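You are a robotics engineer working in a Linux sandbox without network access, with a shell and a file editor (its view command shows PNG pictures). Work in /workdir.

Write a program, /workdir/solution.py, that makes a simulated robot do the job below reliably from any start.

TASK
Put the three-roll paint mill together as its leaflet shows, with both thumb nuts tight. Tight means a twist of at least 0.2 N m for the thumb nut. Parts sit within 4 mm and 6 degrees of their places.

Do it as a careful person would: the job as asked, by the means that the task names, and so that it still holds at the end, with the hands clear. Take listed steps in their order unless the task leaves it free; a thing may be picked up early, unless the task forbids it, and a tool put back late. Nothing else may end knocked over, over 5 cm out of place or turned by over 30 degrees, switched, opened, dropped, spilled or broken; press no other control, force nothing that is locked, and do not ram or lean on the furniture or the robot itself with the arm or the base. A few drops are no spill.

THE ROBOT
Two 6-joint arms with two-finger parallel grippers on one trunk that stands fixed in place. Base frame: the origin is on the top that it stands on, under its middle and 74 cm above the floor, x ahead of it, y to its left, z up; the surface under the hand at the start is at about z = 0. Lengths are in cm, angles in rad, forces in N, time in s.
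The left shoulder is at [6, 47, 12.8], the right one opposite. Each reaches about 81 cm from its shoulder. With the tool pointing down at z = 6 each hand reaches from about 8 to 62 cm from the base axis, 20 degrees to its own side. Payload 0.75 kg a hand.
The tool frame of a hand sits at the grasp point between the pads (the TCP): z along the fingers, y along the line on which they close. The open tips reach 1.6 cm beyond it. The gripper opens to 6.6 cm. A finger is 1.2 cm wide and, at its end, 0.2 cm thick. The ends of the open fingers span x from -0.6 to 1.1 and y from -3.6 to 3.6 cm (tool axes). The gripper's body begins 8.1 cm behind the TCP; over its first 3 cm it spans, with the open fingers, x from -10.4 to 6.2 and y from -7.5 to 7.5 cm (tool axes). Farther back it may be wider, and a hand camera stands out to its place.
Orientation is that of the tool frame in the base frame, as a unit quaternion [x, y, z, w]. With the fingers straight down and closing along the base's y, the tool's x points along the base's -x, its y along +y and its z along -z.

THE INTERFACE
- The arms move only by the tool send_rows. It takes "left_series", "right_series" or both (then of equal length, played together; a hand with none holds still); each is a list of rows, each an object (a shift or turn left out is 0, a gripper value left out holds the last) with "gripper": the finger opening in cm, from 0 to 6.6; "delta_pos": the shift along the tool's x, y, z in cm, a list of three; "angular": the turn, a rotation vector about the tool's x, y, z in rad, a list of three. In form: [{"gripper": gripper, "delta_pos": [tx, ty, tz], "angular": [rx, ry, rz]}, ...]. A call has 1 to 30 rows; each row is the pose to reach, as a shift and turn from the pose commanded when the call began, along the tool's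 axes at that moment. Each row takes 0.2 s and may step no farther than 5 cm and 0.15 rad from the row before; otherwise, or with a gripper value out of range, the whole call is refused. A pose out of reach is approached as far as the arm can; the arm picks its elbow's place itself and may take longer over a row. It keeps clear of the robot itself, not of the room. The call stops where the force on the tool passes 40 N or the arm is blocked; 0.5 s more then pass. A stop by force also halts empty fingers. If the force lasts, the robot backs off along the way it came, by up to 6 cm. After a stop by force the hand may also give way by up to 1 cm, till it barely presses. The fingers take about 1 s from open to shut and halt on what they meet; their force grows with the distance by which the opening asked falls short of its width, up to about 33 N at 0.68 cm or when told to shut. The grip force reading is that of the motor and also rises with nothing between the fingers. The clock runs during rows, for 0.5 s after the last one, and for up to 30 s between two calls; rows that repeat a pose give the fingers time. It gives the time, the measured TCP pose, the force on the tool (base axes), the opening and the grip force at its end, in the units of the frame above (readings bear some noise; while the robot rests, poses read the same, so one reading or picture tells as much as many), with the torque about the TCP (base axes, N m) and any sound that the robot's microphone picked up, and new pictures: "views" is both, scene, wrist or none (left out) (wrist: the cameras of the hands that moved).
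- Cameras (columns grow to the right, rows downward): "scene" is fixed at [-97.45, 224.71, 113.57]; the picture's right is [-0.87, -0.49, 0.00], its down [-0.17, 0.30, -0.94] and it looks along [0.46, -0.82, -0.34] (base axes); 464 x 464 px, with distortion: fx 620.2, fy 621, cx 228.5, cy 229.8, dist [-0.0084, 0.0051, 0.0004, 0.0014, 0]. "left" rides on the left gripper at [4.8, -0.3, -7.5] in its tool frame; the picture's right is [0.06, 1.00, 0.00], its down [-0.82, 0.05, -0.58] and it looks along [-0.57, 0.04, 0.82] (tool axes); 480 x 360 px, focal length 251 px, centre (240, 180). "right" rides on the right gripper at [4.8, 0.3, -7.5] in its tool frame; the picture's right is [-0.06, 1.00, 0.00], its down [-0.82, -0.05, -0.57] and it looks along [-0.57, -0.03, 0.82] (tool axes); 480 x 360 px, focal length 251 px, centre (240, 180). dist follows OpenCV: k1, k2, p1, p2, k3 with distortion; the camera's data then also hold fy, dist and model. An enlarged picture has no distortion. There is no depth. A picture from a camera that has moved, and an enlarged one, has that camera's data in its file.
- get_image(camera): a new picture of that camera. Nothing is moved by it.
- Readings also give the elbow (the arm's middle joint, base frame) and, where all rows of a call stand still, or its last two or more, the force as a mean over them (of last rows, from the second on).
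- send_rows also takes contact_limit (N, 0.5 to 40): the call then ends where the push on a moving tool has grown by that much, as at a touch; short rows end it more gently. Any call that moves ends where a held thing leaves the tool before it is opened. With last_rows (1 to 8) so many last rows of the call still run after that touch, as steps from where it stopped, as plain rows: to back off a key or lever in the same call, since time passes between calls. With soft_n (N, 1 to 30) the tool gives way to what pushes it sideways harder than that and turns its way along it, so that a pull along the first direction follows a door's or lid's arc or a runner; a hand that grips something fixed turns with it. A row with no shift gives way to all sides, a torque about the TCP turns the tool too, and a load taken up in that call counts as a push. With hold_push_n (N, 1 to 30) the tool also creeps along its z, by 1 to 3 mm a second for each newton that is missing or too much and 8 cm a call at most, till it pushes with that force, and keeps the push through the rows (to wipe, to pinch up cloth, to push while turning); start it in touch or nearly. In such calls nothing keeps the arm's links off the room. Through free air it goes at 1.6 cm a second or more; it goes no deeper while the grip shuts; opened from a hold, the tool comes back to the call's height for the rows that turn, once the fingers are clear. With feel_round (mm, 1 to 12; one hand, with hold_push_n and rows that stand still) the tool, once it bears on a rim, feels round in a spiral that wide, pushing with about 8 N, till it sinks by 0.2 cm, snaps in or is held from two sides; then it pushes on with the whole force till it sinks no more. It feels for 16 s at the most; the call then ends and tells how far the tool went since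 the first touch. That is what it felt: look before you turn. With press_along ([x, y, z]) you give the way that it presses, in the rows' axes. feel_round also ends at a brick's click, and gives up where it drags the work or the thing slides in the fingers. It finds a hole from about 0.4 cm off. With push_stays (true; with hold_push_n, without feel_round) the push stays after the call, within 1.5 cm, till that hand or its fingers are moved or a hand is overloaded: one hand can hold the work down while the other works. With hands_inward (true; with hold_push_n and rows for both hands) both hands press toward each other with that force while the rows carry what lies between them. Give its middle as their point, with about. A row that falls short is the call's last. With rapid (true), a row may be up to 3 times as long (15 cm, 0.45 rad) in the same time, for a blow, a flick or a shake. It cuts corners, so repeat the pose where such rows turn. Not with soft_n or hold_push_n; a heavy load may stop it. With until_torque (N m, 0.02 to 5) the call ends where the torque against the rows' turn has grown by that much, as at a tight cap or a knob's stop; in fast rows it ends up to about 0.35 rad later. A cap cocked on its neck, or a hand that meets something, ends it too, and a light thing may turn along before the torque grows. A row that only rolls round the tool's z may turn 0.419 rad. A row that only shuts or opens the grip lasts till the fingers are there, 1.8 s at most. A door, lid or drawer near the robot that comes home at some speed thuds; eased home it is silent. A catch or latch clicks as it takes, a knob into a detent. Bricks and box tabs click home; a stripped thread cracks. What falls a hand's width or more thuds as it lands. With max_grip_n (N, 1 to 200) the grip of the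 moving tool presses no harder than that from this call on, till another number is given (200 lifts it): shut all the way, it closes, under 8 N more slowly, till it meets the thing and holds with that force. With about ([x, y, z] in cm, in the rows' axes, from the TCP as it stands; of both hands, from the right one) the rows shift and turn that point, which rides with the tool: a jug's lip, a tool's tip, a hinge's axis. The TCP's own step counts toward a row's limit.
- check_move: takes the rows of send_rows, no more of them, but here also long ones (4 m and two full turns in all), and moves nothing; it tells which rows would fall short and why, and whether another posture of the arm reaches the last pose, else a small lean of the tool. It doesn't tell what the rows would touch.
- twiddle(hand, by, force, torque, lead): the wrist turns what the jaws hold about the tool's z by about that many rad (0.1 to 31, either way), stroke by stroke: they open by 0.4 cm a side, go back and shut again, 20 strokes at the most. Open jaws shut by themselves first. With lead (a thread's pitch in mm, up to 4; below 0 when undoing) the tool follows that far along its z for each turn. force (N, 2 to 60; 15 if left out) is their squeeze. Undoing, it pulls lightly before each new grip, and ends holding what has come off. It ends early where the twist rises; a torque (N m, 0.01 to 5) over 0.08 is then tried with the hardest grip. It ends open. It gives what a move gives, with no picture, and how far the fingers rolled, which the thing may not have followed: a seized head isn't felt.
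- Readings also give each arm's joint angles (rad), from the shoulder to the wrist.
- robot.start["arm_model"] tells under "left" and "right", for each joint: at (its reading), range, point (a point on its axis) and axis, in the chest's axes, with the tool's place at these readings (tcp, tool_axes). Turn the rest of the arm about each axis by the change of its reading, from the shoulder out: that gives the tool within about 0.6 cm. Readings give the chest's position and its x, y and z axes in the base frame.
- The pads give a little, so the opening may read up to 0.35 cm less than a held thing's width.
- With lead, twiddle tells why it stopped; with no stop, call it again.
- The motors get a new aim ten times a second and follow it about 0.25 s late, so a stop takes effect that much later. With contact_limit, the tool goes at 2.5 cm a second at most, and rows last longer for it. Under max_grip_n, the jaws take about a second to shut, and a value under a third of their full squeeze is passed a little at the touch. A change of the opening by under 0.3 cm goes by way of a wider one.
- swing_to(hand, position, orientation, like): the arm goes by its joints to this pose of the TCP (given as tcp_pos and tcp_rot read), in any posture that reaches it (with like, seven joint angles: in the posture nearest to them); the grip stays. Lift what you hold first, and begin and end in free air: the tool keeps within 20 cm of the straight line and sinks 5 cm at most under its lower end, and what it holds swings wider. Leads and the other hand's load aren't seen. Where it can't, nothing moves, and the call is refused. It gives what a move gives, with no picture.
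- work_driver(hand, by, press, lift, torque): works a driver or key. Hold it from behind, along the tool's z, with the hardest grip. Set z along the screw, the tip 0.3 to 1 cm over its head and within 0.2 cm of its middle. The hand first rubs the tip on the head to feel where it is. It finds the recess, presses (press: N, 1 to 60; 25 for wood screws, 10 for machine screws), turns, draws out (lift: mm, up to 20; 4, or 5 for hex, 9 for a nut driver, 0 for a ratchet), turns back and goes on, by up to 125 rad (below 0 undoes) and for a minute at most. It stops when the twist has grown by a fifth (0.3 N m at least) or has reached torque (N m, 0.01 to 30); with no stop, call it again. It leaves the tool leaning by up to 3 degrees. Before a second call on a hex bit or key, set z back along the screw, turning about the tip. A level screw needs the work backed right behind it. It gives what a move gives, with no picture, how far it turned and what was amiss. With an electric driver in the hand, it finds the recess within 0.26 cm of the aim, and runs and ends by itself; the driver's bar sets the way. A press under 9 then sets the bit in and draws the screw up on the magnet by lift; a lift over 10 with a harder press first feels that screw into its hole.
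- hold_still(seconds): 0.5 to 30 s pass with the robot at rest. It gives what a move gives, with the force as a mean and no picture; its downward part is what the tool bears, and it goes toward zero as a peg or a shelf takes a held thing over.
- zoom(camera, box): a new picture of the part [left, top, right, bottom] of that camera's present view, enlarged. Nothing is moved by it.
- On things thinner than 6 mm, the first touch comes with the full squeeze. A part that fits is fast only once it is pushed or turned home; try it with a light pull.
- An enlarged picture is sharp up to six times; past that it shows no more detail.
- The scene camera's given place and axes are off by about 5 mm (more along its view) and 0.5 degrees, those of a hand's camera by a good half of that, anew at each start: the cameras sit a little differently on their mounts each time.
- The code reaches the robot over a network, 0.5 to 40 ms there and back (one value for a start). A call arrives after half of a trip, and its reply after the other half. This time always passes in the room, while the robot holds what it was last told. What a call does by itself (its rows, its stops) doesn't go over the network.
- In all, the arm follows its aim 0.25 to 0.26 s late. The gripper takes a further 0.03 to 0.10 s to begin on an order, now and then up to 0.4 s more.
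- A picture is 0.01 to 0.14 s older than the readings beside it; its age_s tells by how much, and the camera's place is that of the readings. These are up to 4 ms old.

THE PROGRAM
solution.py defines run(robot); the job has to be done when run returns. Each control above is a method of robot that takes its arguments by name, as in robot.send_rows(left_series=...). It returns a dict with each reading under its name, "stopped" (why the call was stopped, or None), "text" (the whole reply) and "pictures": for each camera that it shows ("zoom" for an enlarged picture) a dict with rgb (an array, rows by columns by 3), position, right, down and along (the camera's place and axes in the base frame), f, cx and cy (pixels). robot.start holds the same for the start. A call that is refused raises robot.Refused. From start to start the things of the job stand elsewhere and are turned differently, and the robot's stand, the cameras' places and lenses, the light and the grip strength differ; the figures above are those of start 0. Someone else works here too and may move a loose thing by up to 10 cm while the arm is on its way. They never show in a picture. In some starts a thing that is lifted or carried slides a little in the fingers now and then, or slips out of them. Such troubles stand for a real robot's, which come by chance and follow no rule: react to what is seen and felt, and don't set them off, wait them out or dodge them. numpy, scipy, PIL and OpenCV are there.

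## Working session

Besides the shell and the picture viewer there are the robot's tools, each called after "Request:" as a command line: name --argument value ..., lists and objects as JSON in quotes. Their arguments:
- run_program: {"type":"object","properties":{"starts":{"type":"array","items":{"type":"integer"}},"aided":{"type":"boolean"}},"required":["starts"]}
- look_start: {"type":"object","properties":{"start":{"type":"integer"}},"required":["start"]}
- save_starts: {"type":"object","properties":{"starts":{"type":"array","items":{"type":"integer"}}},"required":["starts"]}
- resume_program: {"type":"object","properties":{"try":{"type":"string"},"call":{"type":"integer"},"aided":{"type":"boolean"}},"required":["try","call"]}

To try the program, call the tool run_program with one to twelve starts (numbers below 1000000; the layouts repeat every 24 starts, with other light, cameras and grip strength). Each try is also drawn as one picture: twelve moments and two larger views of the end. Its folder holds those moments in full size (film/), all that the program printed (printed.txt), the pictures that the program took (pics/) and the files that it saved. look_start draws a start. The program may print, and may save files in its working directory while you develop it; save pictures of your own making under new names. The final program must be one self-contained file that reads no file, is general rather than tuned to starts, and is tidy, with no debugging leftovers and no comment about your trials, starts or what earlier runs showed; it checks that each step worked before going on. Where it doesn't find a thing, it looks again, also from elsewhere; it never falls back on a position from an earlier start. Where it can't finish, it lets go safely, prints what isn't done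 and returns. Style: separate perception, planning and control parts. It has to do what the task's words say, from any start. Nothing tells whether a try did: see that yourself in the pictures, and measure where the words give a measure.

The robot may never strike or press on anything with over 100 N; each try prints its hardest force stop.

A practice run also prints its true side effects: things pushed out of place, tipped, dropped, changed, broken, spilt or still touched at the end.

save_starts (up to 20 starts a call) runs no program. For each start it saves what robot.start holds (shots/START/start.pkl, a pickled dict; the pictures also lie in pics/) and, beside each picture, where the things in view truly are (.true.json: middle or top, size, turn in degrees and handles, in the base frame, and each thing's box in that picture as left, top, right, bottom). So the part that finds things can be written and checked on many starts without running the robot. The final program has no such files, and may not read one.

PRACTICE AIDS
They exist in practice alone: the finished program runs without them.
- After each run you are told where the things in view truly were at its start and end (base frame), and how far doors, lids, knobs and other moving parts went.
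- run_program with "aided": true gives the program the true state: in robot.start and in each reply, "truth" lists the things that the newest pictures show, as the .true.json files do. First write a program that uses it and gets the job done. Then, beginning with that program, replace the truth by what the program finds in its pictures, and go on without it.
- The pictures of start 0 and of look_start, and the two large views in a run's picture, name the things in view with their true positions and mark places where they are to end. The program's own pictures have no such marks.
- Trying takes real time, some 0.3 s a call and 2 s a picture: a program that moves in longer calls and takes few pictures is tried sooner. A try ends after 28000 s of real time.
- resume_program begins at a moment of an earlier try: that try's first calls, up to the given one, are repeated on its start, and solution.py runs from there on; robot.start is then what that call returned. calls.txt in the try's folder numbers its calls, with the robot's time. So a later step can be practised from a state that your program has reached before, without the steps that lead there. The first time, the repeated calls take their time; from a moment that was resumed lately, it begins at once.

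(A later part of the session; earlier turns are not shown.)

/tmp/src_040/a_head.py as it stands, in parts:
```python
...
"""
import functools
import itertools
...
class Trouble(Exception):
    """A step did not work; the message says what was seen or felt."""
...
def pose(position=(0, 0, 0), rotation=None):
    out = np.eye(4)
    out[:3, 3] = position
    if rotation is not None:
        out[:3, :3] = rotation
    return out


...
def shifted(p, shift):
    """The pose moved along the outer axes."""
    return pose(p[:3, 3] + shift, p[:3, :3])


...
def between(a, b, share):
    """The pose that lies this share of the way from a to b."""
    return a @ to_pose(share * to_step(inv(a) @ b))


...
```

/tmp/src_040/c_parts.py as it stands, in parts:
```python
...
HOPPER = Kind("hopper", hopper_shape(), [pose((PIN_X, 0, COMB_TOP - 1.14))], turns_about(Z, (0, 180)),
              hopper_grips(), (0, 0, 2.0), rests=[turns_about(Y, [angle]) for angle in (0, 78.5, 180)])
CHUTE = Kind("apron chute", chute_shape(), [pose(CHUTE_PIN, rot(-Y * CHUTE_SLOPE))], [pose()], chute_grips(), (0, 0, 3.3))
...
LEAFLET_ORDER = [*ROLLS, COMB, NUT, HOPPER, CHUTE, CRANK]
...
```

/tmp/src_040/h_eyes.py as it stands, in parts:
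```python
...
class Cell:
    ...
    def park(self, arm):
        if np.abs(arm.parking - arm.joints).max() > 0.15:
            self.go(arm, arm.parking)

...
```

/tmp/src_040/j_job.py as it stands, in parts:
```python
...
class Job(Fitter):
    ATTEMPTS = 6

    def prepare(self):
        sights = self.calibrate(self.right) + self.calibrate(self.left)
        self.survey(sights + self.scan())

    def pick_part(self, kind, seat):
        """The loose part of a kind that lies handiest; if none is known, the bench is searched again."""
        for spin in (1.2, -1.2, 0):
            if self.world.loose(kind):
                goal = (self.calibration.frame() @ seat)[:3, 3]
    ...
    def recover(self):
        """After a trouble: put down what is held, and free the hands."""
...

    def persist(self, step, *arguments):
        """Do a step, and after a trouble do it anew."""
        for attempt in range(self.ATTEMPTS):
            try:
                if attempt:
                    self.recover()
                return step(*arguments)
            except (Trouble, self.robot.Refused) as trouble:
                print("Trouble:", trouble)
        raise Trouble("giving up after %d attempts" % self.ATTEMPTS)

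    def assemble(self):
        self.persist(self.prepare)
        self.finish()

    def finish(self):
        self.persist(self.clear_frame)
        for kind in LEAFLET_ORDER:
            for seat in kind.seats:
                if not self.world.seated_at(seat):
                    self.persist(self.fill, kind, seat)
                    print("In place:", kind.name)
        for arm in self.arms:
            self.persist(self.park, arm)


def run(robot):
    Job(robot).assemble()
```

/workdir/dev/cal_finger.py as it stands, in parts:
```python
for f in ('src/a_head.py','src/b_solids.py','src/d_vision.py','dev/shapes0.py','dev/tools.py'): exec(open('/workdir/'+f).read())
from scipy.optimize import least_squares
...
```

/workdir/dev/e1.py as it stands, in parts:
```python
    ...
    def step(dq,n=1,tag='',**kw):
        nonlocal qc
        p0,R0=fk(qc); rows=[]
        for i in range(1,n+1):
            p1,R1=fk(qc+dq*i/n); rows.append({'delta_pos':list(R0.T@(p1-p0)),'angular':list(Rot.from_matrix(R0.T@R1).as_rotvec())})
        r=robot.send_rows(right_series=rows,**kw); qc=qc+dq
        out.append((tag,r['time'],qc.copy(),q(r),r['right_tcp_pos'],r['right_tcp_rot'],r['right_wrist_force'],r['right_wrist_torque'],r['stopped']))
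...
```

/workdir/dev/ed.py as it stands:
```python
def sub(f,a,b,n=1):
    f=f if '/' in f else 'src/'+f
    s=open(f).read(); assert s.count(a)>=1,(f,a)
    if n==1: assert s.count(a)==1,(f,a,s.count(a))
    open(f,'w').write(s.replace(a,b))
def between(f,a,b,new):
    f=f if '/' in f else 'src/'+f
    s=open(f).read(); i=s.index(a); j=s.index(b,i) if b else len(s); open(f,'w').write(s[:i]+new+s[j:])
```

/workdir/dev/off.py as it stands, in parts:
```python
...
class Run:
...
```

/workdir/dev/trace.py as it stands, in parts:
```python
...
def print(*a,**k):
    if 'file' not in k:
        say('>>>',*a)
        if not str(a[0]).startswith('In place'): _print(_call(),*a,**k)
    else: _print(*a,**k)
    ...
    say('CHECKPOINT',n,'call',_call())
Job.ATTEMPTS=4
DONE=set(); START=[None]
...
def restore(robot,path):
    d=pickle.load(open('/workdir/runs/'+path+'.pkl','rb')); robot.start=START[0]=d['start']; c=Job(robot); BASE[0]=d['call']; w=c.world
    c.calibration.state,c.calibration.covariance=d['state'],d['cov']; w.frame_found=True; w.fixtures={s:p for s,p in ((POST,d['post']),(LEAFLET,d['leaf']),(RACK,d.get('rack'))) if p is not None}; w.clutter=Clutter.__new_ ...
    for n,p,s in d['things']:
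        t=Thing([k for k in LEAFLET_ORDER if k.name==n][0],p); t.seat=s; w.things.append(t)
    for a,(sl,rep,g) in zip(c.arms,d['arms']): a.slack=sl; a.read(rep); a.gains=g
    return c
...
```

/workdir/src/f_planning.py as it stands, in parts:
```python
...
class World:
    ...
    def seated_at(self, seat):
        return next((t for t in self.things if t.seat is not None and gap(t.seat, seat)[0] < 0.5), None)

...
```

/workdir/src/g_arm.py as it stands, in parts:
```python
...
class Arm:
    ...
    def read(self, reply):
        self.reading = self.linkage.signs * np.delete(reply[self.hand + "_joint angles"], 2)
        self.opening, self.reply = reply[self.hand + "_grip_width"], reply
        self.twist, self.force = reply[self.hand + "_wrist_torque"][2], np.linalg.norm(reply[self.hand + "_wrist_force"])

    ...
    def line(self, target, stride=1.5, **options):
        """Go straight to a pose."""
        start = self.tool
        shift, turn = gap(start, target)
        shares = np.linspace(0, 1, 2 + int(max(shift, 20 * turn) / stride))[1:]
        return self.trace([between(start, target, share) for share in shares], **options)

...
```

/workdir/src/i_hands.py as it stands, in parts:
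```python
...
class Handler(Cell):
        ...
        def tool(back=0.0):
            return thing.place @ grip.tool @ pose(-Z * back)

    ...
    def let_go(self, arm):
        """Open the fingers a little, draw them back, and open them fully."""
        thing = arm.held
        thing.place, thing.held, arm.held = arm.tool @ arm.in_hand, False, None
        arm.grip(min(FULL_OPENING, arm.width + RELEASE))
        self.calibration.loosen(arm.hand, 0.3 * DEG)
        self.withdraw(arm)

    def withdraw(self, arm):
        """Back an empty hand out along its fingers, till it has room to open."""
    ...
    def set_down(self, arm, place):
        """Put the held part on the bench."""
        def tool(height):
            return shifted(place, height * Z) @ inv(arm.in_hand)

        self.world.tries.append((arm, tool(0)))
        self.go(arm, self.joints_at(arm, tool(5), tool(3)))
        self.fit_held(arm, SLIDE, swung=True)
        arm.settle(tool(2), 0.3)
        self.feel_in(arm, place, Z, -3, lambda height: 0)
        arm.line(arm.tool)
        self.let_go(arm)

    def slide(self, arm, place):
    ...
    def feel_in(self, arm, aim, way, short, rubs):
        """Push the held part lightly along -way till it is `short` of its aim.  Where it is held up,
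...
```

```bash
cd /workdir; cat dev/res.py dev/build.py; cat > /tmp/e.py <<'E'
exec(open('dev/ed.py').read())
sub('j_job.py','''    ATTEMPTS = 6

''','''    """Works through the leaflet, and takes a step up anew when it has gone wrong."""

    ATTEMPTS = 8

    def __init__(self, robot):
        super().__init__(robot)
        self.pending = [(kind, seat) for kind in LEAFLET_ORDER for seat in kind.seats]
        self.troubles = Trouble, robot.Refused, np.linalg.LinAlgError

''')
between('j_job.py','    def persist(',None,'''    def persist(self, step, *arguments):
        """Do a step, and after a trouble do it anew."""
        for attempt in range(self.ATTEMPTS):
            try:
                if attempt:
                    self.recover()
                return step(*arguments)
            except self.troubles as trouble:
                print("Trouble:", trouble)
        raise Trouble("a step has failed %d times" % self.ATTEMPTS)

    def assemble(self):
        self.persist(self.prepare)
        self.persist(self.clear_frame)
        while self.pending:
            self.persist(self.fill, *self.pending[0])
            print("In place:", self.pending.pop(0)[0].name)
        for kind in (HOPPER, CHUTE):  # these only rest on their pins, so they get a last look
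            self.pending = [(kind, kind.seats[0])]
            self.persist(self.fill, *self.pending[0])
        self.pending = []

    def retire(self, arm):
        """Lower whatever an arm still holds till it rests, let go of it, and park the arm."""
        if arm.held:
            with contextlib.suppress(*self.troubles):
                self.lower(arm, arm.tool @ arm.in_hand - pose((0, 0, arm.tool[2, 3])) + pose())
            self.let_go(arm)
        self.withdraw(arm)
        self.park(arm)


def run(robot):
    job = Job(robot)
    try:
        job.assemble()
    except Trouble as trouble:
        print("Giving up:", trouble)
    for arm in job.arms:
        try:
            job.persist(job.retire, arm)
        except Trouble:
            print("The %s arm could not be parked." % arm.hand)
    missing = [kind.name for kind, _ in job.pending]
    print("Not done: " + ", ".join(missing) if missing else "The mill is put together and both nuts are tight.")
''')
sub('j_job.py','''self.lower(arm, arm.tool @ arm.in_hand - pose((0, 0, arm.tool[2, 3])) + pose())''','''self.lower(arm, shifted(arm.tool @ arm.in_hand, -arm.tool[2, 3] * Z))''')
sub('i_hands.py','''        self.feel_in(arm, place, Z, -3, lambda height: 0)
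        arm.line(arm.tool)
        self.let_go(arm)
''','''        self.lower(arm, place)
        self.let_go(arm)

    def lower(self, arm, place):
        """Lower the held part toward a pose, and on till it rests."""
        self.feel_in(arm, place, Z, -3, lambda height: 0)
        arm.line(arm.tool)
''')
sub('a_head.py','import functools','import contextlib\nimport functools')
E
python3 /tmp/e.py; sed -n 1,40p src/a_head.py
```

```text
@recorded
def run(robot):
    c=restore(robot,CK); c.finish()
import sys,glob
src=''.join(open(f).read().rstrip('\n')+'\n\n\n' for f in sorted(glob.glob('/workdir/src/*.py'))).rstrip('\n')+'\n'
for f in sys.argv[1:]: src+='\n\n'+open('/workdir/dev/'+f+'.py').read()
open('/workdir/solution.py','w').write(src)
"""Assemble the three-roll paint mill with a two-armed robot.

Lengths are in cm and angles in rad.  Poses are 4 x 4 matrices.

  Geometry    poses and small helpers
  Models      the shapes of the mill, its parts and the fingers
  Perception  edge fits of these shapes to the pictures of the hand cameras
  Planning    arm kinematics, collision checks and the choice of grasps
  Control     arm motion, picking and placing, and the leaflet's steps
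"""
import contextlib
import functools
import itertools

import cv2
import numpy as np
from scipy import ndimage
from scipy.spatial import ConvexHull
from scipy.spatial.distance import cdist
from scipy.spatial.transform import Rotation


class Trouble(Exception):
    """A step did not work; the message says what was seen or felt."""


# ======================================================================================
# Geometry
# ======================================================================================

X, Y, Z = np.eye(3)
DEG = np.pi / 180


def unit(v):
    v = np.asarray(v, float)
    return v / (np.linalg.norm(v, axis=-1, keepdims=True) + 1e-12)


def skew(v):
```

```bash
cd /workdir; cat > /tmp/e.py <<'E'
exec(open('dev/ed.py').read())
between('j_job.py','    def retire(',None,'''    def wind_up(self):
        """Free the hands and park them.  A part that can't be put aside is lowered till it rests."""
        regardless = contextlib.suppress(*self.troubles)
        with regardless:
            self.recover()
        for arm in self.arms:
            if arm.held:
                with regardless:
                    self.lower(arm, shifted(arm.tool @ arm.in_hand, -arm.tool[2, 3] * Z))
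                with regardless:
                    self.let_go(arm)
            with regardless:
                self.persist(self.park, arm)


def run(robot):
    job = Job(robot)
    try:
        job.assemble()
    except Trouble as trouble:
        print("Giving up:", trouble)
    job.wind_up()
    missing = [kind.name for kind, _ in job.pending]
    print("Not done: " + ", ".join(missing) if missing else "The mill is put together and both nuts are tight.")
''')
E
python3 /tmp/e.py; cat > dev/res.py <<'E'
@recorded
def run(robot):
    c=restore(robot,CK); c.prepare=lambda: None; c.pending=[p for p in c.pending if not c.world.seated_at(p[1])]
    try: c.assemble()
    except Trouble as e: print('Giving up',e)
    c.wind_up()
E
sed -i 's/^Job.ATTEMPTS=4/Job.ATTEMPTS=6/' dev/trace.py; python3 dev/build.py rec trace; python3 -c "import solution"
```

```text
(no output)
```

Request:
run_program --starts '[4,5,10,15]' --aided true

```text
start 4: the program ran to its end; ended at 1321 s after 791 calls; force stops 0; side effects: none; picture: runs/041_start4/film.png
truly, at the start (base frame, cm): two-gear roll middle [34.9, 12.5, 3.4], turned -90.0 degrees; brass-gear roll middle [20.2, 4.5, 2.3], turned -24.0 degrees; black-gear roll middle [53.2, 6.7, 2.0], turned -96.0 degrees; bearing comb middle [22.1, -44.7, 1.9], turned 179.0 degrees; bearing comb middle [12.3, -11.1, 1.9], turned -62.0 degrees; steel hopper middle [46.9, -9.5, 2.0], turned -104.0 degrees; steel apron chute middle [51.5, -52.0, 0.9], turned -117.0 degrees; roll mill crank middle [33.4, -39.0, 5.1], turned 90.0 degrees; thumb nut middle [14.2, -20.5, 0.8], turned -76.0 degrees; thumb nut middle [26.6, -20.5, 0.8], turned 121.0 degrees; leaflet middle [59.8, 48.0, 13.3], turned -90.0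 degrees; steel barrel middle [33.4, 35.5, 3.1], turned -90.0 degrees; tube socket middle [40.9, 67.0, 2.1], turned -90.0 degrees; brass nozzle middle [23.9, 64.2, 2.9], turned -90.0 degrees; yoke middle [33.4, 67.8, 1.6], turned -90.0 degrees; leaflet middle [64.0, -11.4, 13.3], turned -92.0 degrees
truly, at the end (base frame, cm): two-gear roll middle [33.4, -9.2, 7.3], turned -90.0 degrees; brass-gear roll middle [37.5, -9.5, 7.3], turned -90.0 degrees; black-gear roll middle [29.3, -8.6, 7.3], turned -90.0 degrees; bearing comb middle [33.4, -14.7, 9.8], turned -90.0 degrees; bearing comb middle [33.4, -3.4, 9.8], turned -90.0 degrees; steel hopper middle [35.6, -9.0, 11.5], turned -90.0 degrees; steel apron chute middle [23.4, -9.0, 4.9], turned -90.0 degrees; roll mill crank middle [41.4, -20.2, 5.1], turned 99.0 degrees; thumb nut middle [31.3, -14.6, 11.3], turned 155.0 degrees; thumb nut middle [31.3, -3.4, 11.3], turned -153.0 degrees; steel barrel middle [33.4, 35.5, 3.1], turned -90.0 degrees; brass nozzle middle [23.9, 64.2, 2.9], turned -90.0 degrees; leaflet middle [59.8, 48.0, 13.3], turned -90.0 degrees; yoke middle [33.4, 67.8, 1.6], turned -90.0 degrees
791 The mill is put together and both nuts are tight.
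791 cpu 58

start 5: the program ran to its end; ended at 1346 s after 815 calls; force stops 0; side effects: none; picture: runs/041_start5/film.png
truly, at the start (base frame, cm): two-gear roll middle [34.9, 17.5, 3.4], turned -90.0 degrees; brass-gear roll middle [11.7, -1.2, 2.3], turned -100.0 degrees; black-gear roll middle [52.6, 14.2, 2.0], turned -78.0 degrees; bearing comb middle [18.4, -24.6, 1.9], turned -74.0 degrees; bearing comb middle [47.4, -30.8, 1.9], turned 32.0 degrees; steel hopper middle [45.1, -18.9, 2.0], turned 164.0 degrees; steel apron chute middle [34.0, -40.9, 0.9], turned -120.0 degrees; roll mill crank middle [33.4, -34.0, 5.1], turned 90.0 degrees; thumb nut middle [27.8, -23.8, 0.8], turned 115.0 degrees; thumb nut middle [32.8, -17.5, 0.8], turned -47.0 degrees; steel barrel middle [33.4, 40.5, 3.1], turned -90.0 degrees; leaflet middle [59.7, 53.0, 13.3], turned -90.0 degrees; piston middle [32.4, 32.5, 4.1], turned -90.0 degrees; brass screw cap middle [24.4, 41.0, 0.8], turned 90.0 degrees; palm knob middle [23.9, 34.0, 1.2], turned 90.0 degrees; tube socket middle [40.9, 72.0, 2.1], turned -90.0 degrees
truly, at the end (base frame, cm): two-gear roll middle [33.4, -4.2, 7.3], turned -90.0 degrees; brass-gear roll middle [37.5, -4.5, 7.3], turned -90.0 degrees; black-gear roll middle [29.3, -3.4, 7.3], turned -90.0 degrees; bearing comb middle [33.5, 1.7, 9.8], turned -90.0 degrees; bearing comb middle [33.4, -9.6, 9.8], turned -90.0 degrees; steel hopper middle [35.7, -4.0, 11.5], turned -90.0 degrees; steel apron chute middle [23.4, -4.0, 4.9], turned -90.0 degrees; roll mill crank middle [41.4, -15.2, 5.1], turned 86.0 degrees; thumb nut middle [31.4, -9.6, 11.3], turned 113.0 degrees; thumb nut middle [31.3, 1.6, 11.3],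 turned -151.0 degrees; steel barrel middle [33.4, 40.5, 3.1], turned -90.0 degrees; brass screw cap middle [24.4, 41.0, 0.8], turned 90.0 degrees; piston middle [32.4, 32.5, 4.1], turned -90.0 degrees; palm knob middle [23.9, 34.0, 1.2], turned 90.0 degrees; leaflet middle [59.7, 53.0, 13.3], turned -90.0 degrees
400 Trouble: the thumb nut does not show where it was
815 The mill is put together and both nuts are tight.
815 cpu 63

start 10: the program ran to its end; ended at 1460 s after 894 calls; force stops 0; side effects: none; picture: runs/041_start10/film.png
truly, at the start (base frame, cm): two-gear roll middle [43.0, 26.2, 2.3], turned 167.0 degrees; brass-gear roll middle [20.4, 13.5, 2.3], turned 78.0 degrees; black-gear roll middle [34.8, -2.4, 3.2], turned 12.0 degrees; bearing comb middle [40.2, -36.7, 1.9], turned -14.0 degrees; bearing comb middle [33.3, -48.4, 1.9], turned -104.0 degrees; steel hopper middle [42.2, -21.4, 2.0], turned 19.0 degrees; steel apron chute middle [63.1, -39.4, 0.9], turned 138.0 degrees; roll mill crank middle [33.4, -34.0, 5.1], turned 90.0 degrees; thumb nut middle [49.6, -30.2, 0.8], turned -77.0 degrees; thumb nut middle [25.2, -38.3, 0.8], turned 168.0 degrees; steel barrel middle [33.4, 40.5, 3.1], turned -90.0 degrees; brass screw cap middle [24.4, 41.0, 0.8], turned 90.0 degrees; piston middle [32.4, 32.5, 4.1], turned -90.0 degrees; palm knob middle [23.9, 34.0, 1.2], turned 90.0 degrees; brass nozzle middle [23.9, 69.2, 2.9], turned -90.0 degrees; leaflet middle [59.8, 53.0, 13.3], turned -90.0 degrees
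truly, at the end (base frame, cm): two-gear roll middle [33.4, -4.0, 7.3], turned -90.0 degrees; brass-gear roll middle [37.5, -4.5, 7.3], turned -90.0 degrees; black-gear roll middle [29.3, -3.4, 7.3], turned -90.0 degrees; bearing comb middle [33.5, 1.7, 9.8], turned -90.0 degrees; bearing comb middle [33.4, -9.6, 9.8], turned -90.0 degrees; steel hopper middle [35.7, -3.9, 11.5], turned 90.0 degrees; steel apron chute middle [23.4, -4.0, 4.9], turned -90.0 degrees; roll mill crank middle [41.4, -15.2, 5.1], turned 101.0 degrees; thumb nut middle [31.3, 1.6, 11.3], turned 175.0 degrees; thumb nut middle [31.3, -9.6, 11.3], turned 114.0 degrees; steel barrel middle [33.4, 40.5, 3.1], turned -90.0 degrees; brass screw cap middle [24.4, 41.0, 0.8], turned 90.0 degrees; piston middle [32.4, 32.5, 4.1], turned -90.0 degrees; palm knob middle [23.9, 34.0, 1.2], turned 90.0 degrees; leaflet middle [59.8, 53.0, 13.3], turned -90.0 degrees
382 Trouble: stopped in row 8 (right hand): the held thing left the tool
457 Trouble: the fingers read 0.0 cm, which is not the thumb nut
894 The mill is put together and both nuts are tight.
894 cpu 70

start 15: the program ran to its end; ended at 1419 s after 846 calls; force stops 0; side effects: none; picture: runs/041_start15/film.png
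truly, at the start (base frame, cm): two-gear roll middle [34.9, 17.5, 3.4], turned -90.0 degrees; brass-gear roll middle [23.1, 12.0, 2.3], turned 123.0 degrees; black-gear roll middle [32.7, -4.2, 3.2], turned -29.0 degrees; bearing comb middle [48.5, -2.4, 1.9], turned 19.0 degrees; bearing comb middle [15.1, -11.8, 1.9], turned -38.0 degrees; steel hopper middle [44.1, -23.5, 2.0], turned -70.0 degrees; steel apron chute middle [43.4, -42.6, 0.9], turned 114.0 degrees; roll mill crank middle [33.4, -34.0, 5.1], turned 90.0 degrees; thumb nut middle [17.9, -34.9, 0.8], turned -3.0 degrees; thumb nut middle [34.9, -17.4, 0.8], turned 93.0 degrees; steel barrel middle [33.4, 40.5, 3.1], turned -90.0 degrees; brass screw cap middle [24.4, 41.0, 0.8], turned 90.0 degrees; piston middle [32.4, 32.5, 4.1], turned -90.0 degrees; palm knob middle [23.9, 34.0, 1.2], turned 90.0 degrees; brass nozzle middle [23.9, 69.2, 2.9], turned -90.0 degrees; leaflet middle [59.7, 53.0, 13.3], turned -90.0 degrees
truly, at the end (base frame, cm): two-gear roll middle [33.4, -4.1, 7.3], turned -90.0 degrees; brass-gear roll middle [37.5, -4.6, 7.3], turned -90.0 degrees; black-gear roll middle [29.3, -3.6, 7.3], turned -90.0 degrees; bearing comb middle [33.4, 1.6, 9.8], turned -90.0 degrees; bearing comb middle [33.4, -9.6, 9.8], turned -90.0 degrees; steel hopper middle [35.6, -4.0, 11.5], turned 90.0 degrees; steel apron chute middle [23.4, -3.9, 4.9], turned -90.0 degrees; roll mill crank middle [41.4, -15.2, 5.1], turned 100.0 degrees; thumb nut middle [31.4, -9.6, 11.3], turned 158.0 degrees; thumb nut middle [31.3, 1.6, 11.3], turned -20.0 degrees; steel barrel middle [33.4, 40.5, 3.1], turned -90.0 degrees; brass screw cap middle [24.4, 41.0, 0.8], turned 90.0 degrees; piston middle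 [32.4, 32.5, 4.1], turned -90.0 degrees; palm knob middle [23.9, 34.0, 1.2], turned 90.0 degrees; leaflet middle [59.7, 53.0, 13.3], turned -90.0 degrees; tube socket middle [40.9, 72.0, 2.1], turned -90.0 degrees
846 The mill is put together and both nuts are tight.
846 cpu 65
```

```bash
cd /workdir; cat > /tmp/b.py <<'E'
exec(open('/workdir/dev/off.py').read())
for s in (10,):
    R=Run('041_start%d'%s); last=None
    for i,(n,kw,r) in enumerate(R.log):
        for t in r.get('truth') or []:
            if 'crank' in t['name']:
                k=(tuple(t['centre']),t['yaw'],t['tilt'])
                if k!=last: print(i,{a:b for a,b in t.items() if a not in('name','box','boxes')})
                last=k
E
python3 /tmp/b.py | cut -c1-250 | tail -12; awk '$1>=835' runs/041_start10/trace.txt | cut -c1-200 | tail -32
```

```text
861 {'centre': [41.4, -18.0, 5.1], 'size': [6.4, 2.2, 4.8], 'yaw': 88.0, 'tilt': 97, 'foot_top_z': [1.6, 8.6]}
862 {'centre': [41.2, -18.0, 4.9], 'size': [6.4, 2.2, 4.8], 'yaw': 95.0, 'tilt': 97, 'foot_top_z': [1.4, 8.4]}
863 {'centre': [41.4, -17.8, 5.0], 'size': [6.4, 2.2, 4.8], 'yaw': 90.0, 'tilt': 97, 'foot_top_z': [1.5, 8.5]}
864 {'centre': [41.3, -17.2, 5.0], 'size': [6.4, 2.2, 4.8], 'yaw': 93.0, 'tilt': 97, 'foot_top_z': [1.5, 8.5]}
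865 {'centre': [41.4, -16.7, 5.0], 'size': [6.4, 2.2, 4.8], 'yaw': 93.0, 'tilt': 97, 'foot_top_z': [1.5, 8.4]}
866 {'centre': [41.4, -16.3, 5.0], 'size': [6.4, 2.2, 4.8], 'yaw': 96.0, 'tilt': 97, 'foot_top_z': [1.5, 8.4]}
867 {'centre': [41.4, -16.2, 5.0], 'size': [6.4, 2.2, 4.8], 'yaw': 99.0, 'tilt': 96, 'foot_top_z': [1.5, 8.5]}
868 {'centre': [41.4, -15.9, 5.1], 'size': [6.4, 2.2, 4.8], 'yaw': 88.0, 'tilt': 94, 'foot_top_z': [1.7, 8.4]}
869 {'centre': [41.4, -15.8, 5.1], 'size': [6.4, 2.2, 4.8], 'yaw': 93.0, 'tilt': 94, 'foot_top_z': [1.7, 8.4]}
871 {'centre': [41.4, -15.3, 5.2], 'size': [6.4, 2.2, 4.8], 'yaw': 99.0, 'tilt': 91, 'foot_top_z': [1.9, 8.4]}
872 {'centre': [41.4, -15.2, 5.1], 'size': [6.4, 2.2, 4.8], 'yaw': 140.0, 'tilt': 90, 'foot_top_z': [1.9, 8.4]}
874 {'centre': [41.4, -15.2, 5.1], 'size': [6.4, 2.2, 4.8], 'yaw': 101.0, 'tilt': 90, 'foot_top_z': [1.9, 8.4]}
838    measure s0.63 n139 d[-0.05 -0.2   0.01] [-0.3 -0.2  0.2] a0.81 [ 32.81 -33.64   5.23] y89 true [33.4, -34.0, 5.1] y90 t90
841    measure s0.60 n151 d[ 0.02 -0.05  0.06] [ 0.1  0.  -0.1] a0.74 [ 32.84 -33.69   5.29] y89 true [33.4, -34.0, 5.1] y90 t90
851    held s0.76 n66 d[-0.01 -0.1  -0.1 ] [ 0.1 -0.2 -0.1] w 2.1 [ 32.65 -36.79  10.02] y89 true [33.2, -37.0, 9.9] y-165 t90
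854    held s0.65 n67 d[-0.01  0.01 -0.02] [ 0.3 -0.  -0.1] w 2.1 [ 40.75 -10.01  14.92] y89 true [41.5, -10.3, 14.9] y-107 t89
854    frame True s0.68 n153 d[-0.07  0.29  0.26] [ 0.4 -0.5  0.3]
860    held s0.64 n53 d[ 0.01 -0.14  0.35] [-7.5  0.   0.1] w 2.1 [ 40.88 -18.09   5.52] y89 true [41.4, -17.9, 5.4] y-94 t90
860    frame True s0.80 n91 d[ 0.16 -0.07 -0.01] [-0.1  0.1 -0.1]
860  SEAT short 0.0 [ 0.72  0.42  1.48 -0.    1.25  2.29]
864     push [-0.01 -2.34  0.  ] -> [-0.11 -2.22  0.04] [-5.3, -5.2, -1.0]
865     push [ 0.06 -1.67 -0.03] -> [-0.04 -1.74 -0.11] [-6.8, -6.2, -3.0]
866     push [ 0.08 -1.19  0.04] -> [ 0.01 -1.31 -0.1 ] [-7.3, -8.0, -1.6]
867     push [ 0.07 -0.77  0.1 ] -> [ 0.06 -1.21 -0.03] [-10.3, -10.4, -1.4]
869     rub [ 0.03 -0.58  0.12] -> [ 0.04 -0.68 -0.02] [7.1, 6.2, -1.2]
870    held s0.88 n37 d[-0.    0.04 -0.19] [3.3 0.  0. ] w 2.1 [ 40.77 -15.81   5.  ] y89 true [41.4, -15.8, 5.1] y93 t94
871     push [ 0.04 -0.21 -0.07] -> [-0.04 -0.14 -0.09] [-6.5, -5.9, -2.7]
872     push [ 0.09  0.41 -0.06] -> [ 0.03 -0.03 -0.17] [-8.9, -10.7, -0.8]
873    held s0.89 n22 d[-0.    0.01  0.02] [-0.7 -0.  -0. ] w 2.1 [ 40.75 -15.2    5.06] y89 true [41.4, -15.2, 5.1] y140 t90
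873    misfit left 0.04 across 0.12 angle 1.5
881    frame True s0.66 n153 d[-0.1   0.05 -0.06] [ 0.   0.3 -0.1]
883    measure s0.56 n229 d[ 0.07 -0.05 -0.05] [-1.2 -0.2  0.3] a0.99 [ 40.81 -15.2    5.14] y90 true [41.4, -15.2, 5.1] y101 t90
883    misfit left 0.05 across 0.08 angle 1.2
883 >>> In place: crank
885    frame True s0.62 n164 d[ 0.08 -0.1  -0.06] [-0.2 -0.1  0. ]
887    measure s0.87 n915 d[-0.05 -0.01  0.09] [-0.   0.3  0. ] a0.44 [35.1  -3.91 11.33] y89 true [35.7, -3.9, 11.5] y90 t0
887    misfit left 0.09 across 0.05 angle 0.3
889    frame True s0.63 n216 d[ 0.04 -0.22 -0.1 ] [-0.2  0.  -0.1]
891    measure s0.65 n717 d[-0.04 -0.07 -0.03] [-0.6 -1.3  0.1] a0.97 [22.84 -3.95  4.75] y-89 true [23.4, -4.0, 4.9] y-90 t30
891    misfit left -0.04 across 0.07 angle 1.5
894 >>> The mill is put together and both nuts are tight.
894 >>> cpu 70
```

Request:
run_program --starts '[6,7,8,11]' --aided true

```text
start 6: the program ran to its end; ended at 1472 s after 849 calls; force stops 0; side effects: none; picture: runs/042_start6/film.png
truly, at the start (base frame, cm): two-gear roll middle [14.4, 17.2, 2.3], turned 56.0 degrees; brass-gear roll middle [27.7, 17.0, 3.4], turned -90.0 degrees; black-gear roll middle [42.1, 17.8, 3.4], turned -90.0 degrees; bearing comb middle [17.7, -1.4, 1.9], turned 47.0 degrees; bearing comb middle [23.5, -32.6, 1.9], turned 51.0 degrees; steel hopper middle [48.2, -19.6, 2.0], turned 95.0 degrees; steel apron chute middle [38.4, -43.6, 0.9], turned -106.0 degrees; roll mill crank middle [33.4, -34.0, 5.1], turned 90.0 degrees; thumb nut middle [40.4, -27.3, 0.8], turned 25.0 degrees; thumb nut middle [20.2, -12.8, 0.8], turned 148.0 degrees; piston middle [32.4, 32.5, 4.1], turned -90.0 degrees; palm knob middle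 [23.9, 34.0, 1.2], turned 90.0 degrees; leaflet middle [64.3, -6.0, 13.3], turned -90.0 degrees
truly, at the end (base frame, cm): two-gear roll middle [33.4, -4.1, 7.3], turned -90.0 degrees; brass-gear roll middle [37.5, -4.7, 7.3], turned -90.0 degrees; black-gear roll middle [29.3, -3.6, 7.3], turned -90.0 degrees; bearing comb middle [33.4, 1.5, 9.8], turned -90.0 degrees; bearing comb middle [33.5, -9.5, 9.8], turned -90.0 degrees; steel hopper middle [35.7, -4.0, 11.5], turned -90.0 degrees; steel apron chute middle [23.4, -4.1, 4.9], turned -90.0 degrees; roll mill crank middle [41.4, -15.2, 5.1], turned 80.0 degrees; thumb nut middle [31.3, -9.6, 11.3], turned -35.0 degrees; thumb nut middle [31.3, 1.6, 11.3], turned 171.0 degrees; piston middle [32.4, 32.5, 4.1], turned -90.0 degrees; palm knob middle [23.9, 34.0, 1.2], turned 90.0 degrees
849 The mill is put together and both nuts are tight.
849 cpu 77

start 7: the program ran to its end; ended at 215 s after 115 calls; force stops 6, the hardest at 59 N; side effects: none; picture: runs/042_start7/film.png
truly, at the start (base frame, cm): two-gear roll middle [34.9, 17.5, 3.4], turned -90.0 degrees; brass-gear roll middle [23.4, 11.0, 2.3], turned 153.0 degrees; black-gear roll middle [47.8, 16.2, 2.0], turned 87.0 degrees; bearing comb middle [18.6, -20.7, 1.9], turned 130.0 degrees; bearing comb middle [17.0, -36.1, 1.9], turned 72.0 degrees; steel hopper middle [44.2, -22.6, 2.0], turned 113.0 degrees; steel apron chute middle [46.5, -43.6, 0.9], turned 152.0 degrees; roll mill crank middle [33.4, -34.0, 5.1], turned 90.0 degrees; thumb nut middle [18.6, -3.3, 0.8], turned 15.0 degrees; thumb nut middle [28.9, -28.1, 0.8], turned 113.0 degrees; steel barrel middle [33.4, 40.5, 3.1], turned -90.0 degrees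; leaflet middle [59.7, 53.0, 13.3], turned -90.0 degrees; piston middle [32.4, 32.5, 4.1], turned -90.0 degrees; brass screw cap middle [24.4, 41.0, 0.8], turned 90.0 degrees; tube socket middle [40.9, 72.0, 2.1], turned -90.0 degrees; brass nozzle middle [23.9, 69.2, 2.9], turned -90.0 degrees
truly, at the end (base frame, cm): two-gear roll middle [12.2, -0.4, 2.2], turned -90.0 degrees; brass-gear roll middle [23.4, 11.0, 2.3], turned 153.0 degrees; black-gear roll middle [47.8, 16.2, 2.0], turned 87.0 degrees; bearing comb middle [18.6, -20.7, 1.9], turned 130.0 degrees; bearing comb middle [17.0, -36.1, 1.9], turned 72.0 degrees; steel hopper middle [44.2, -22.6, 2.0], turned 113.0 degrees; steel apron chute middle [46.5, -43.6, 0.9], turned 152.0 degrees; roll mill crank middle [33.4, -34.0, 5.1], turned 90.0 degrees; thumb nut middle [18.6, -3.3, 0.8], turned 15.0 degrees; steel barrel middle [33.4, 40.5, 3.1], turned -90.0 degrees; brass screw cap middle [24.4, 41.0, 0.8], turned 90.0 degrees; piston middle [32.4, 32.5, 4.1], turned -90.0 degrees; leaflet middle [59.7, 53.0, 13.3], turned -90.0 degrees; palm knob middle [23.9, 34.0, 1.2], turned 90.0 degrees; brass nozzle middle [23.9, 69.2, 2.9], turned -90.0 degrees; tube socket middle [40.9, 72.0, 2.1], turned -90.0 degrees
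89 Trouble: stopped in row 5 (left hand): the force on the tool passed its limit at 59 N (the readings are from after the stop)
90 Trouble: stopped in row 5 (left hand): the force on the tool passed its limit at 58 N (the readings are from after the stop)
91 Trouble: stopped in row 5 (left hand): the force on the tool passed its limit at 47 N (the readings are from after the stop)
92 Trouble: stopped in row 5 (left hand): the force on the tool passed its limit at 57 N (the readings are from after the stop)
93 Trouble: stopped in row 5 (left hand): the force on the tool passed its limit at 56 N (the readings are from after the stop)
94 Trouble: stopped in row 5 (left hand): the force on the tool passed its limit at 50 N (the readings are from after the stop)
94 Giving up: a step has failed 6 times
115 Not done: two-gear roll, brass-gear roll, black-gear roll, bearing comb, bearing comb, thumb nut, thumb nut, hopper, apron chute, crank
115 cpu 40

start 8: the program ran to its end; ended at 1494 s after 910 calls; force stops 0; side effects: none; picture: runs/042_start8/film.png
truly, at the start (base frame, cm): two-gear roll middle [34.9, 17.5, 3.4], turned -90.0 degrees; brass-gear roll middle [23.4, 11.1, 2.3], turned 122.0 degrees; black-gear roll middle [46.2, 23.1, 2.0], turned -4.0 degrees; bearing comb middle [29.1, -24.7, 1.9], turned -166.0 degrees; bearing comb middle [19.1, -26.7, 1.9], turned 144.0 degrees; steel hopper middle [47.3, -13.4, 2.0], turned 89.0 degrees; steel apron chute middle [42.6, -32.6, 0.9], turned -69.0 degrees; roll mill crank middle [33.4, -34.0, 5.1], turned 90.0 degrees; thumb nut middle [43.6, -46.7, 0.8], turned 133.0 degrees; thumb nut middle [35.7, -17.0, 0.8], turned -3.0 degrees; steel barrel middle [33.4, 40.5, 3.1], turned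 -90.0 degrees; leaflet middle [59.8, 53.0, 13.3], turned -90.0 degrees; piston middle [32.4, 32.5, 4.1], turned -90.0 degrees; brass screw cap middle [24.4, 41.0, 0.8], turned 90.0 degrees; palm knob middle [23.9, 34.0, 1.2], turned 90.0 degrees; tube socket middle [40.9, 72.0, 2.1], turned -90.0 degrees
truly, at the end (base frame, cm): two-gear roll middle [33.4, -4.1, 7.3], turned -90.0 degrees; brass-gear roll middle [37.5, -4.4, 7.3], turned -90.0 degrees; black-gear roll middle [29.3, -3.6, 7.3], turned -90.0 degrees; bearing comb middle [33.5, 1.7, 9.8], turned -90.0 degrees; bearing comb middle [33.4, -9.7, 9.8], turned -90.0 degrees; steel hopper middle [35.7, -4.0, 11.5], turned -90.0 degrees; steel apron chute middle [23.4, -4.0, 4.9], turned -90.0 degrees; roll mill crank middle [41.4, -15.2, 5.1], turned 79.0 degrees; thumb nut middle [31.3, -9.6, 11.3], turned 27.0 degrees; thumb nut middle [31.3, 1.6, 11.3], turned 88.0 degrees; steel barrel middle [33.4, 40.5, 3.1], turned -90.0 degrees; brass screw cap middle [24.4, 41.0, 0.8], turned 90.0 degrees; piston middle [32.4, 32.5, 4.1], turned -90.0 degrees; palm knob middle [23.9, 34.0, 1.2], turned 90.0 degrees; leaflet middle [59.8, 53.0, 13.3], turned -90.0 degrees; yoke middle [33.4, 72.8, 1.6], turned -90.0 degrees
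746 Trouble: the hopper does not sit in its place
910 The mill is put together and both nuts are tight.
910 cpu 81

start 11: the program ran to its end; ended at 1374 s after 843 calls; force stops 0; side effects: none; picture: runs/042_start11/film.png
truly, at the start (base frame, cm): two-gear roll middle [11.2, -11.3, 2.3], turned -99.0 degrees; brass-gear roll middle [14.5, 10.3, 2.3], turned 92.0 degrees; black-gear roll middle [42.9, 4.4, 2.0], turned -174.0 degrees; bearing comb middle [52.8, -38.2, 1.9], turned 3.0 degrees; bearing comb middle [45.9, -51.2, 1.9], turned -150.0 degrees; steel hopper middle [38.3, -22.4, 2.0], turned 4.0 degrees; steel apron chute middle [30.5, -44.5, 0.9], turned 68.0 degrees; roll mill crank middle [33.4, -39.0, 5.1], turned 90.0 degrees; thumb nut middle [30.2, -31.2, 0.8], turned -100.0 degrees; thumb nut middle [28.6, -25.0, 0.8], turned -103.0 degrees; steel barrel middle [33.4, 35.5, 3.1], turned -90.0 degrees; brass screw cap middle [24.4, 36.0, 0.8], turned 90.0 degrees; brass nozzle middle [23.9, 64.2, 2.9], turned -90.0 degrees; palm knob middle [23.9, 29.0, 1.2], turned 90.0 degrees; piston middle [32.4, 27.5, 4.1], turned -90.0 degrees; empty paint tube middle [23.9, 70.2, 4.5], turned -90.0 degrees
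truly, at the end (base frame, cm): two-gear roll middle [33.4, -8.9, 7.3], turned -90.0 degrees; brass-gear roll middle [37.6, -9.7, 7.3], turned -90.0 degrees; black-gear roll middle [29.3, -8.6, 7.3], turned -90.0 degrees; bearing comb middle [33.4, -3.4, 9.8], turned -90.0 degrees; bearing comb middle [33.4, -14.7, 9.8], turned -90.0 degrees; steel hopper middle [35.6, -9.1, 11.5], turned 90.0 degrees; steel apron chute middle [23.4, -9.0, 4.9], turned -90.0 degrees; roll mill crank middle [41.4, -20.2, 5.1], turned 100.0 degrees; thumb nut middle [31.4, -14.6, 11.3], turned 109.0 degrees; thumb nut middle [31.4, -3.4, 11.3], turned 170.0 degrees; steel barrel middle [33.4, 35.5, 3.1], turned -90.0 degrees; brass screw cap middle [24.4, 36.0, 0.8], turned 90.0 degrees; leaflet middle [59.8, 48.0, 13.3], turned -90.0 degrees; piston middle [32.4, 27.5, 4.1], turned -90.0 degrees; palm knob middle [23.9, 29.0, 1.2], turned 90.0 degrees
232 Trouble: the left hand has no room there
843 The mill is put together and both nuts are tight.
843 cpu 76
```

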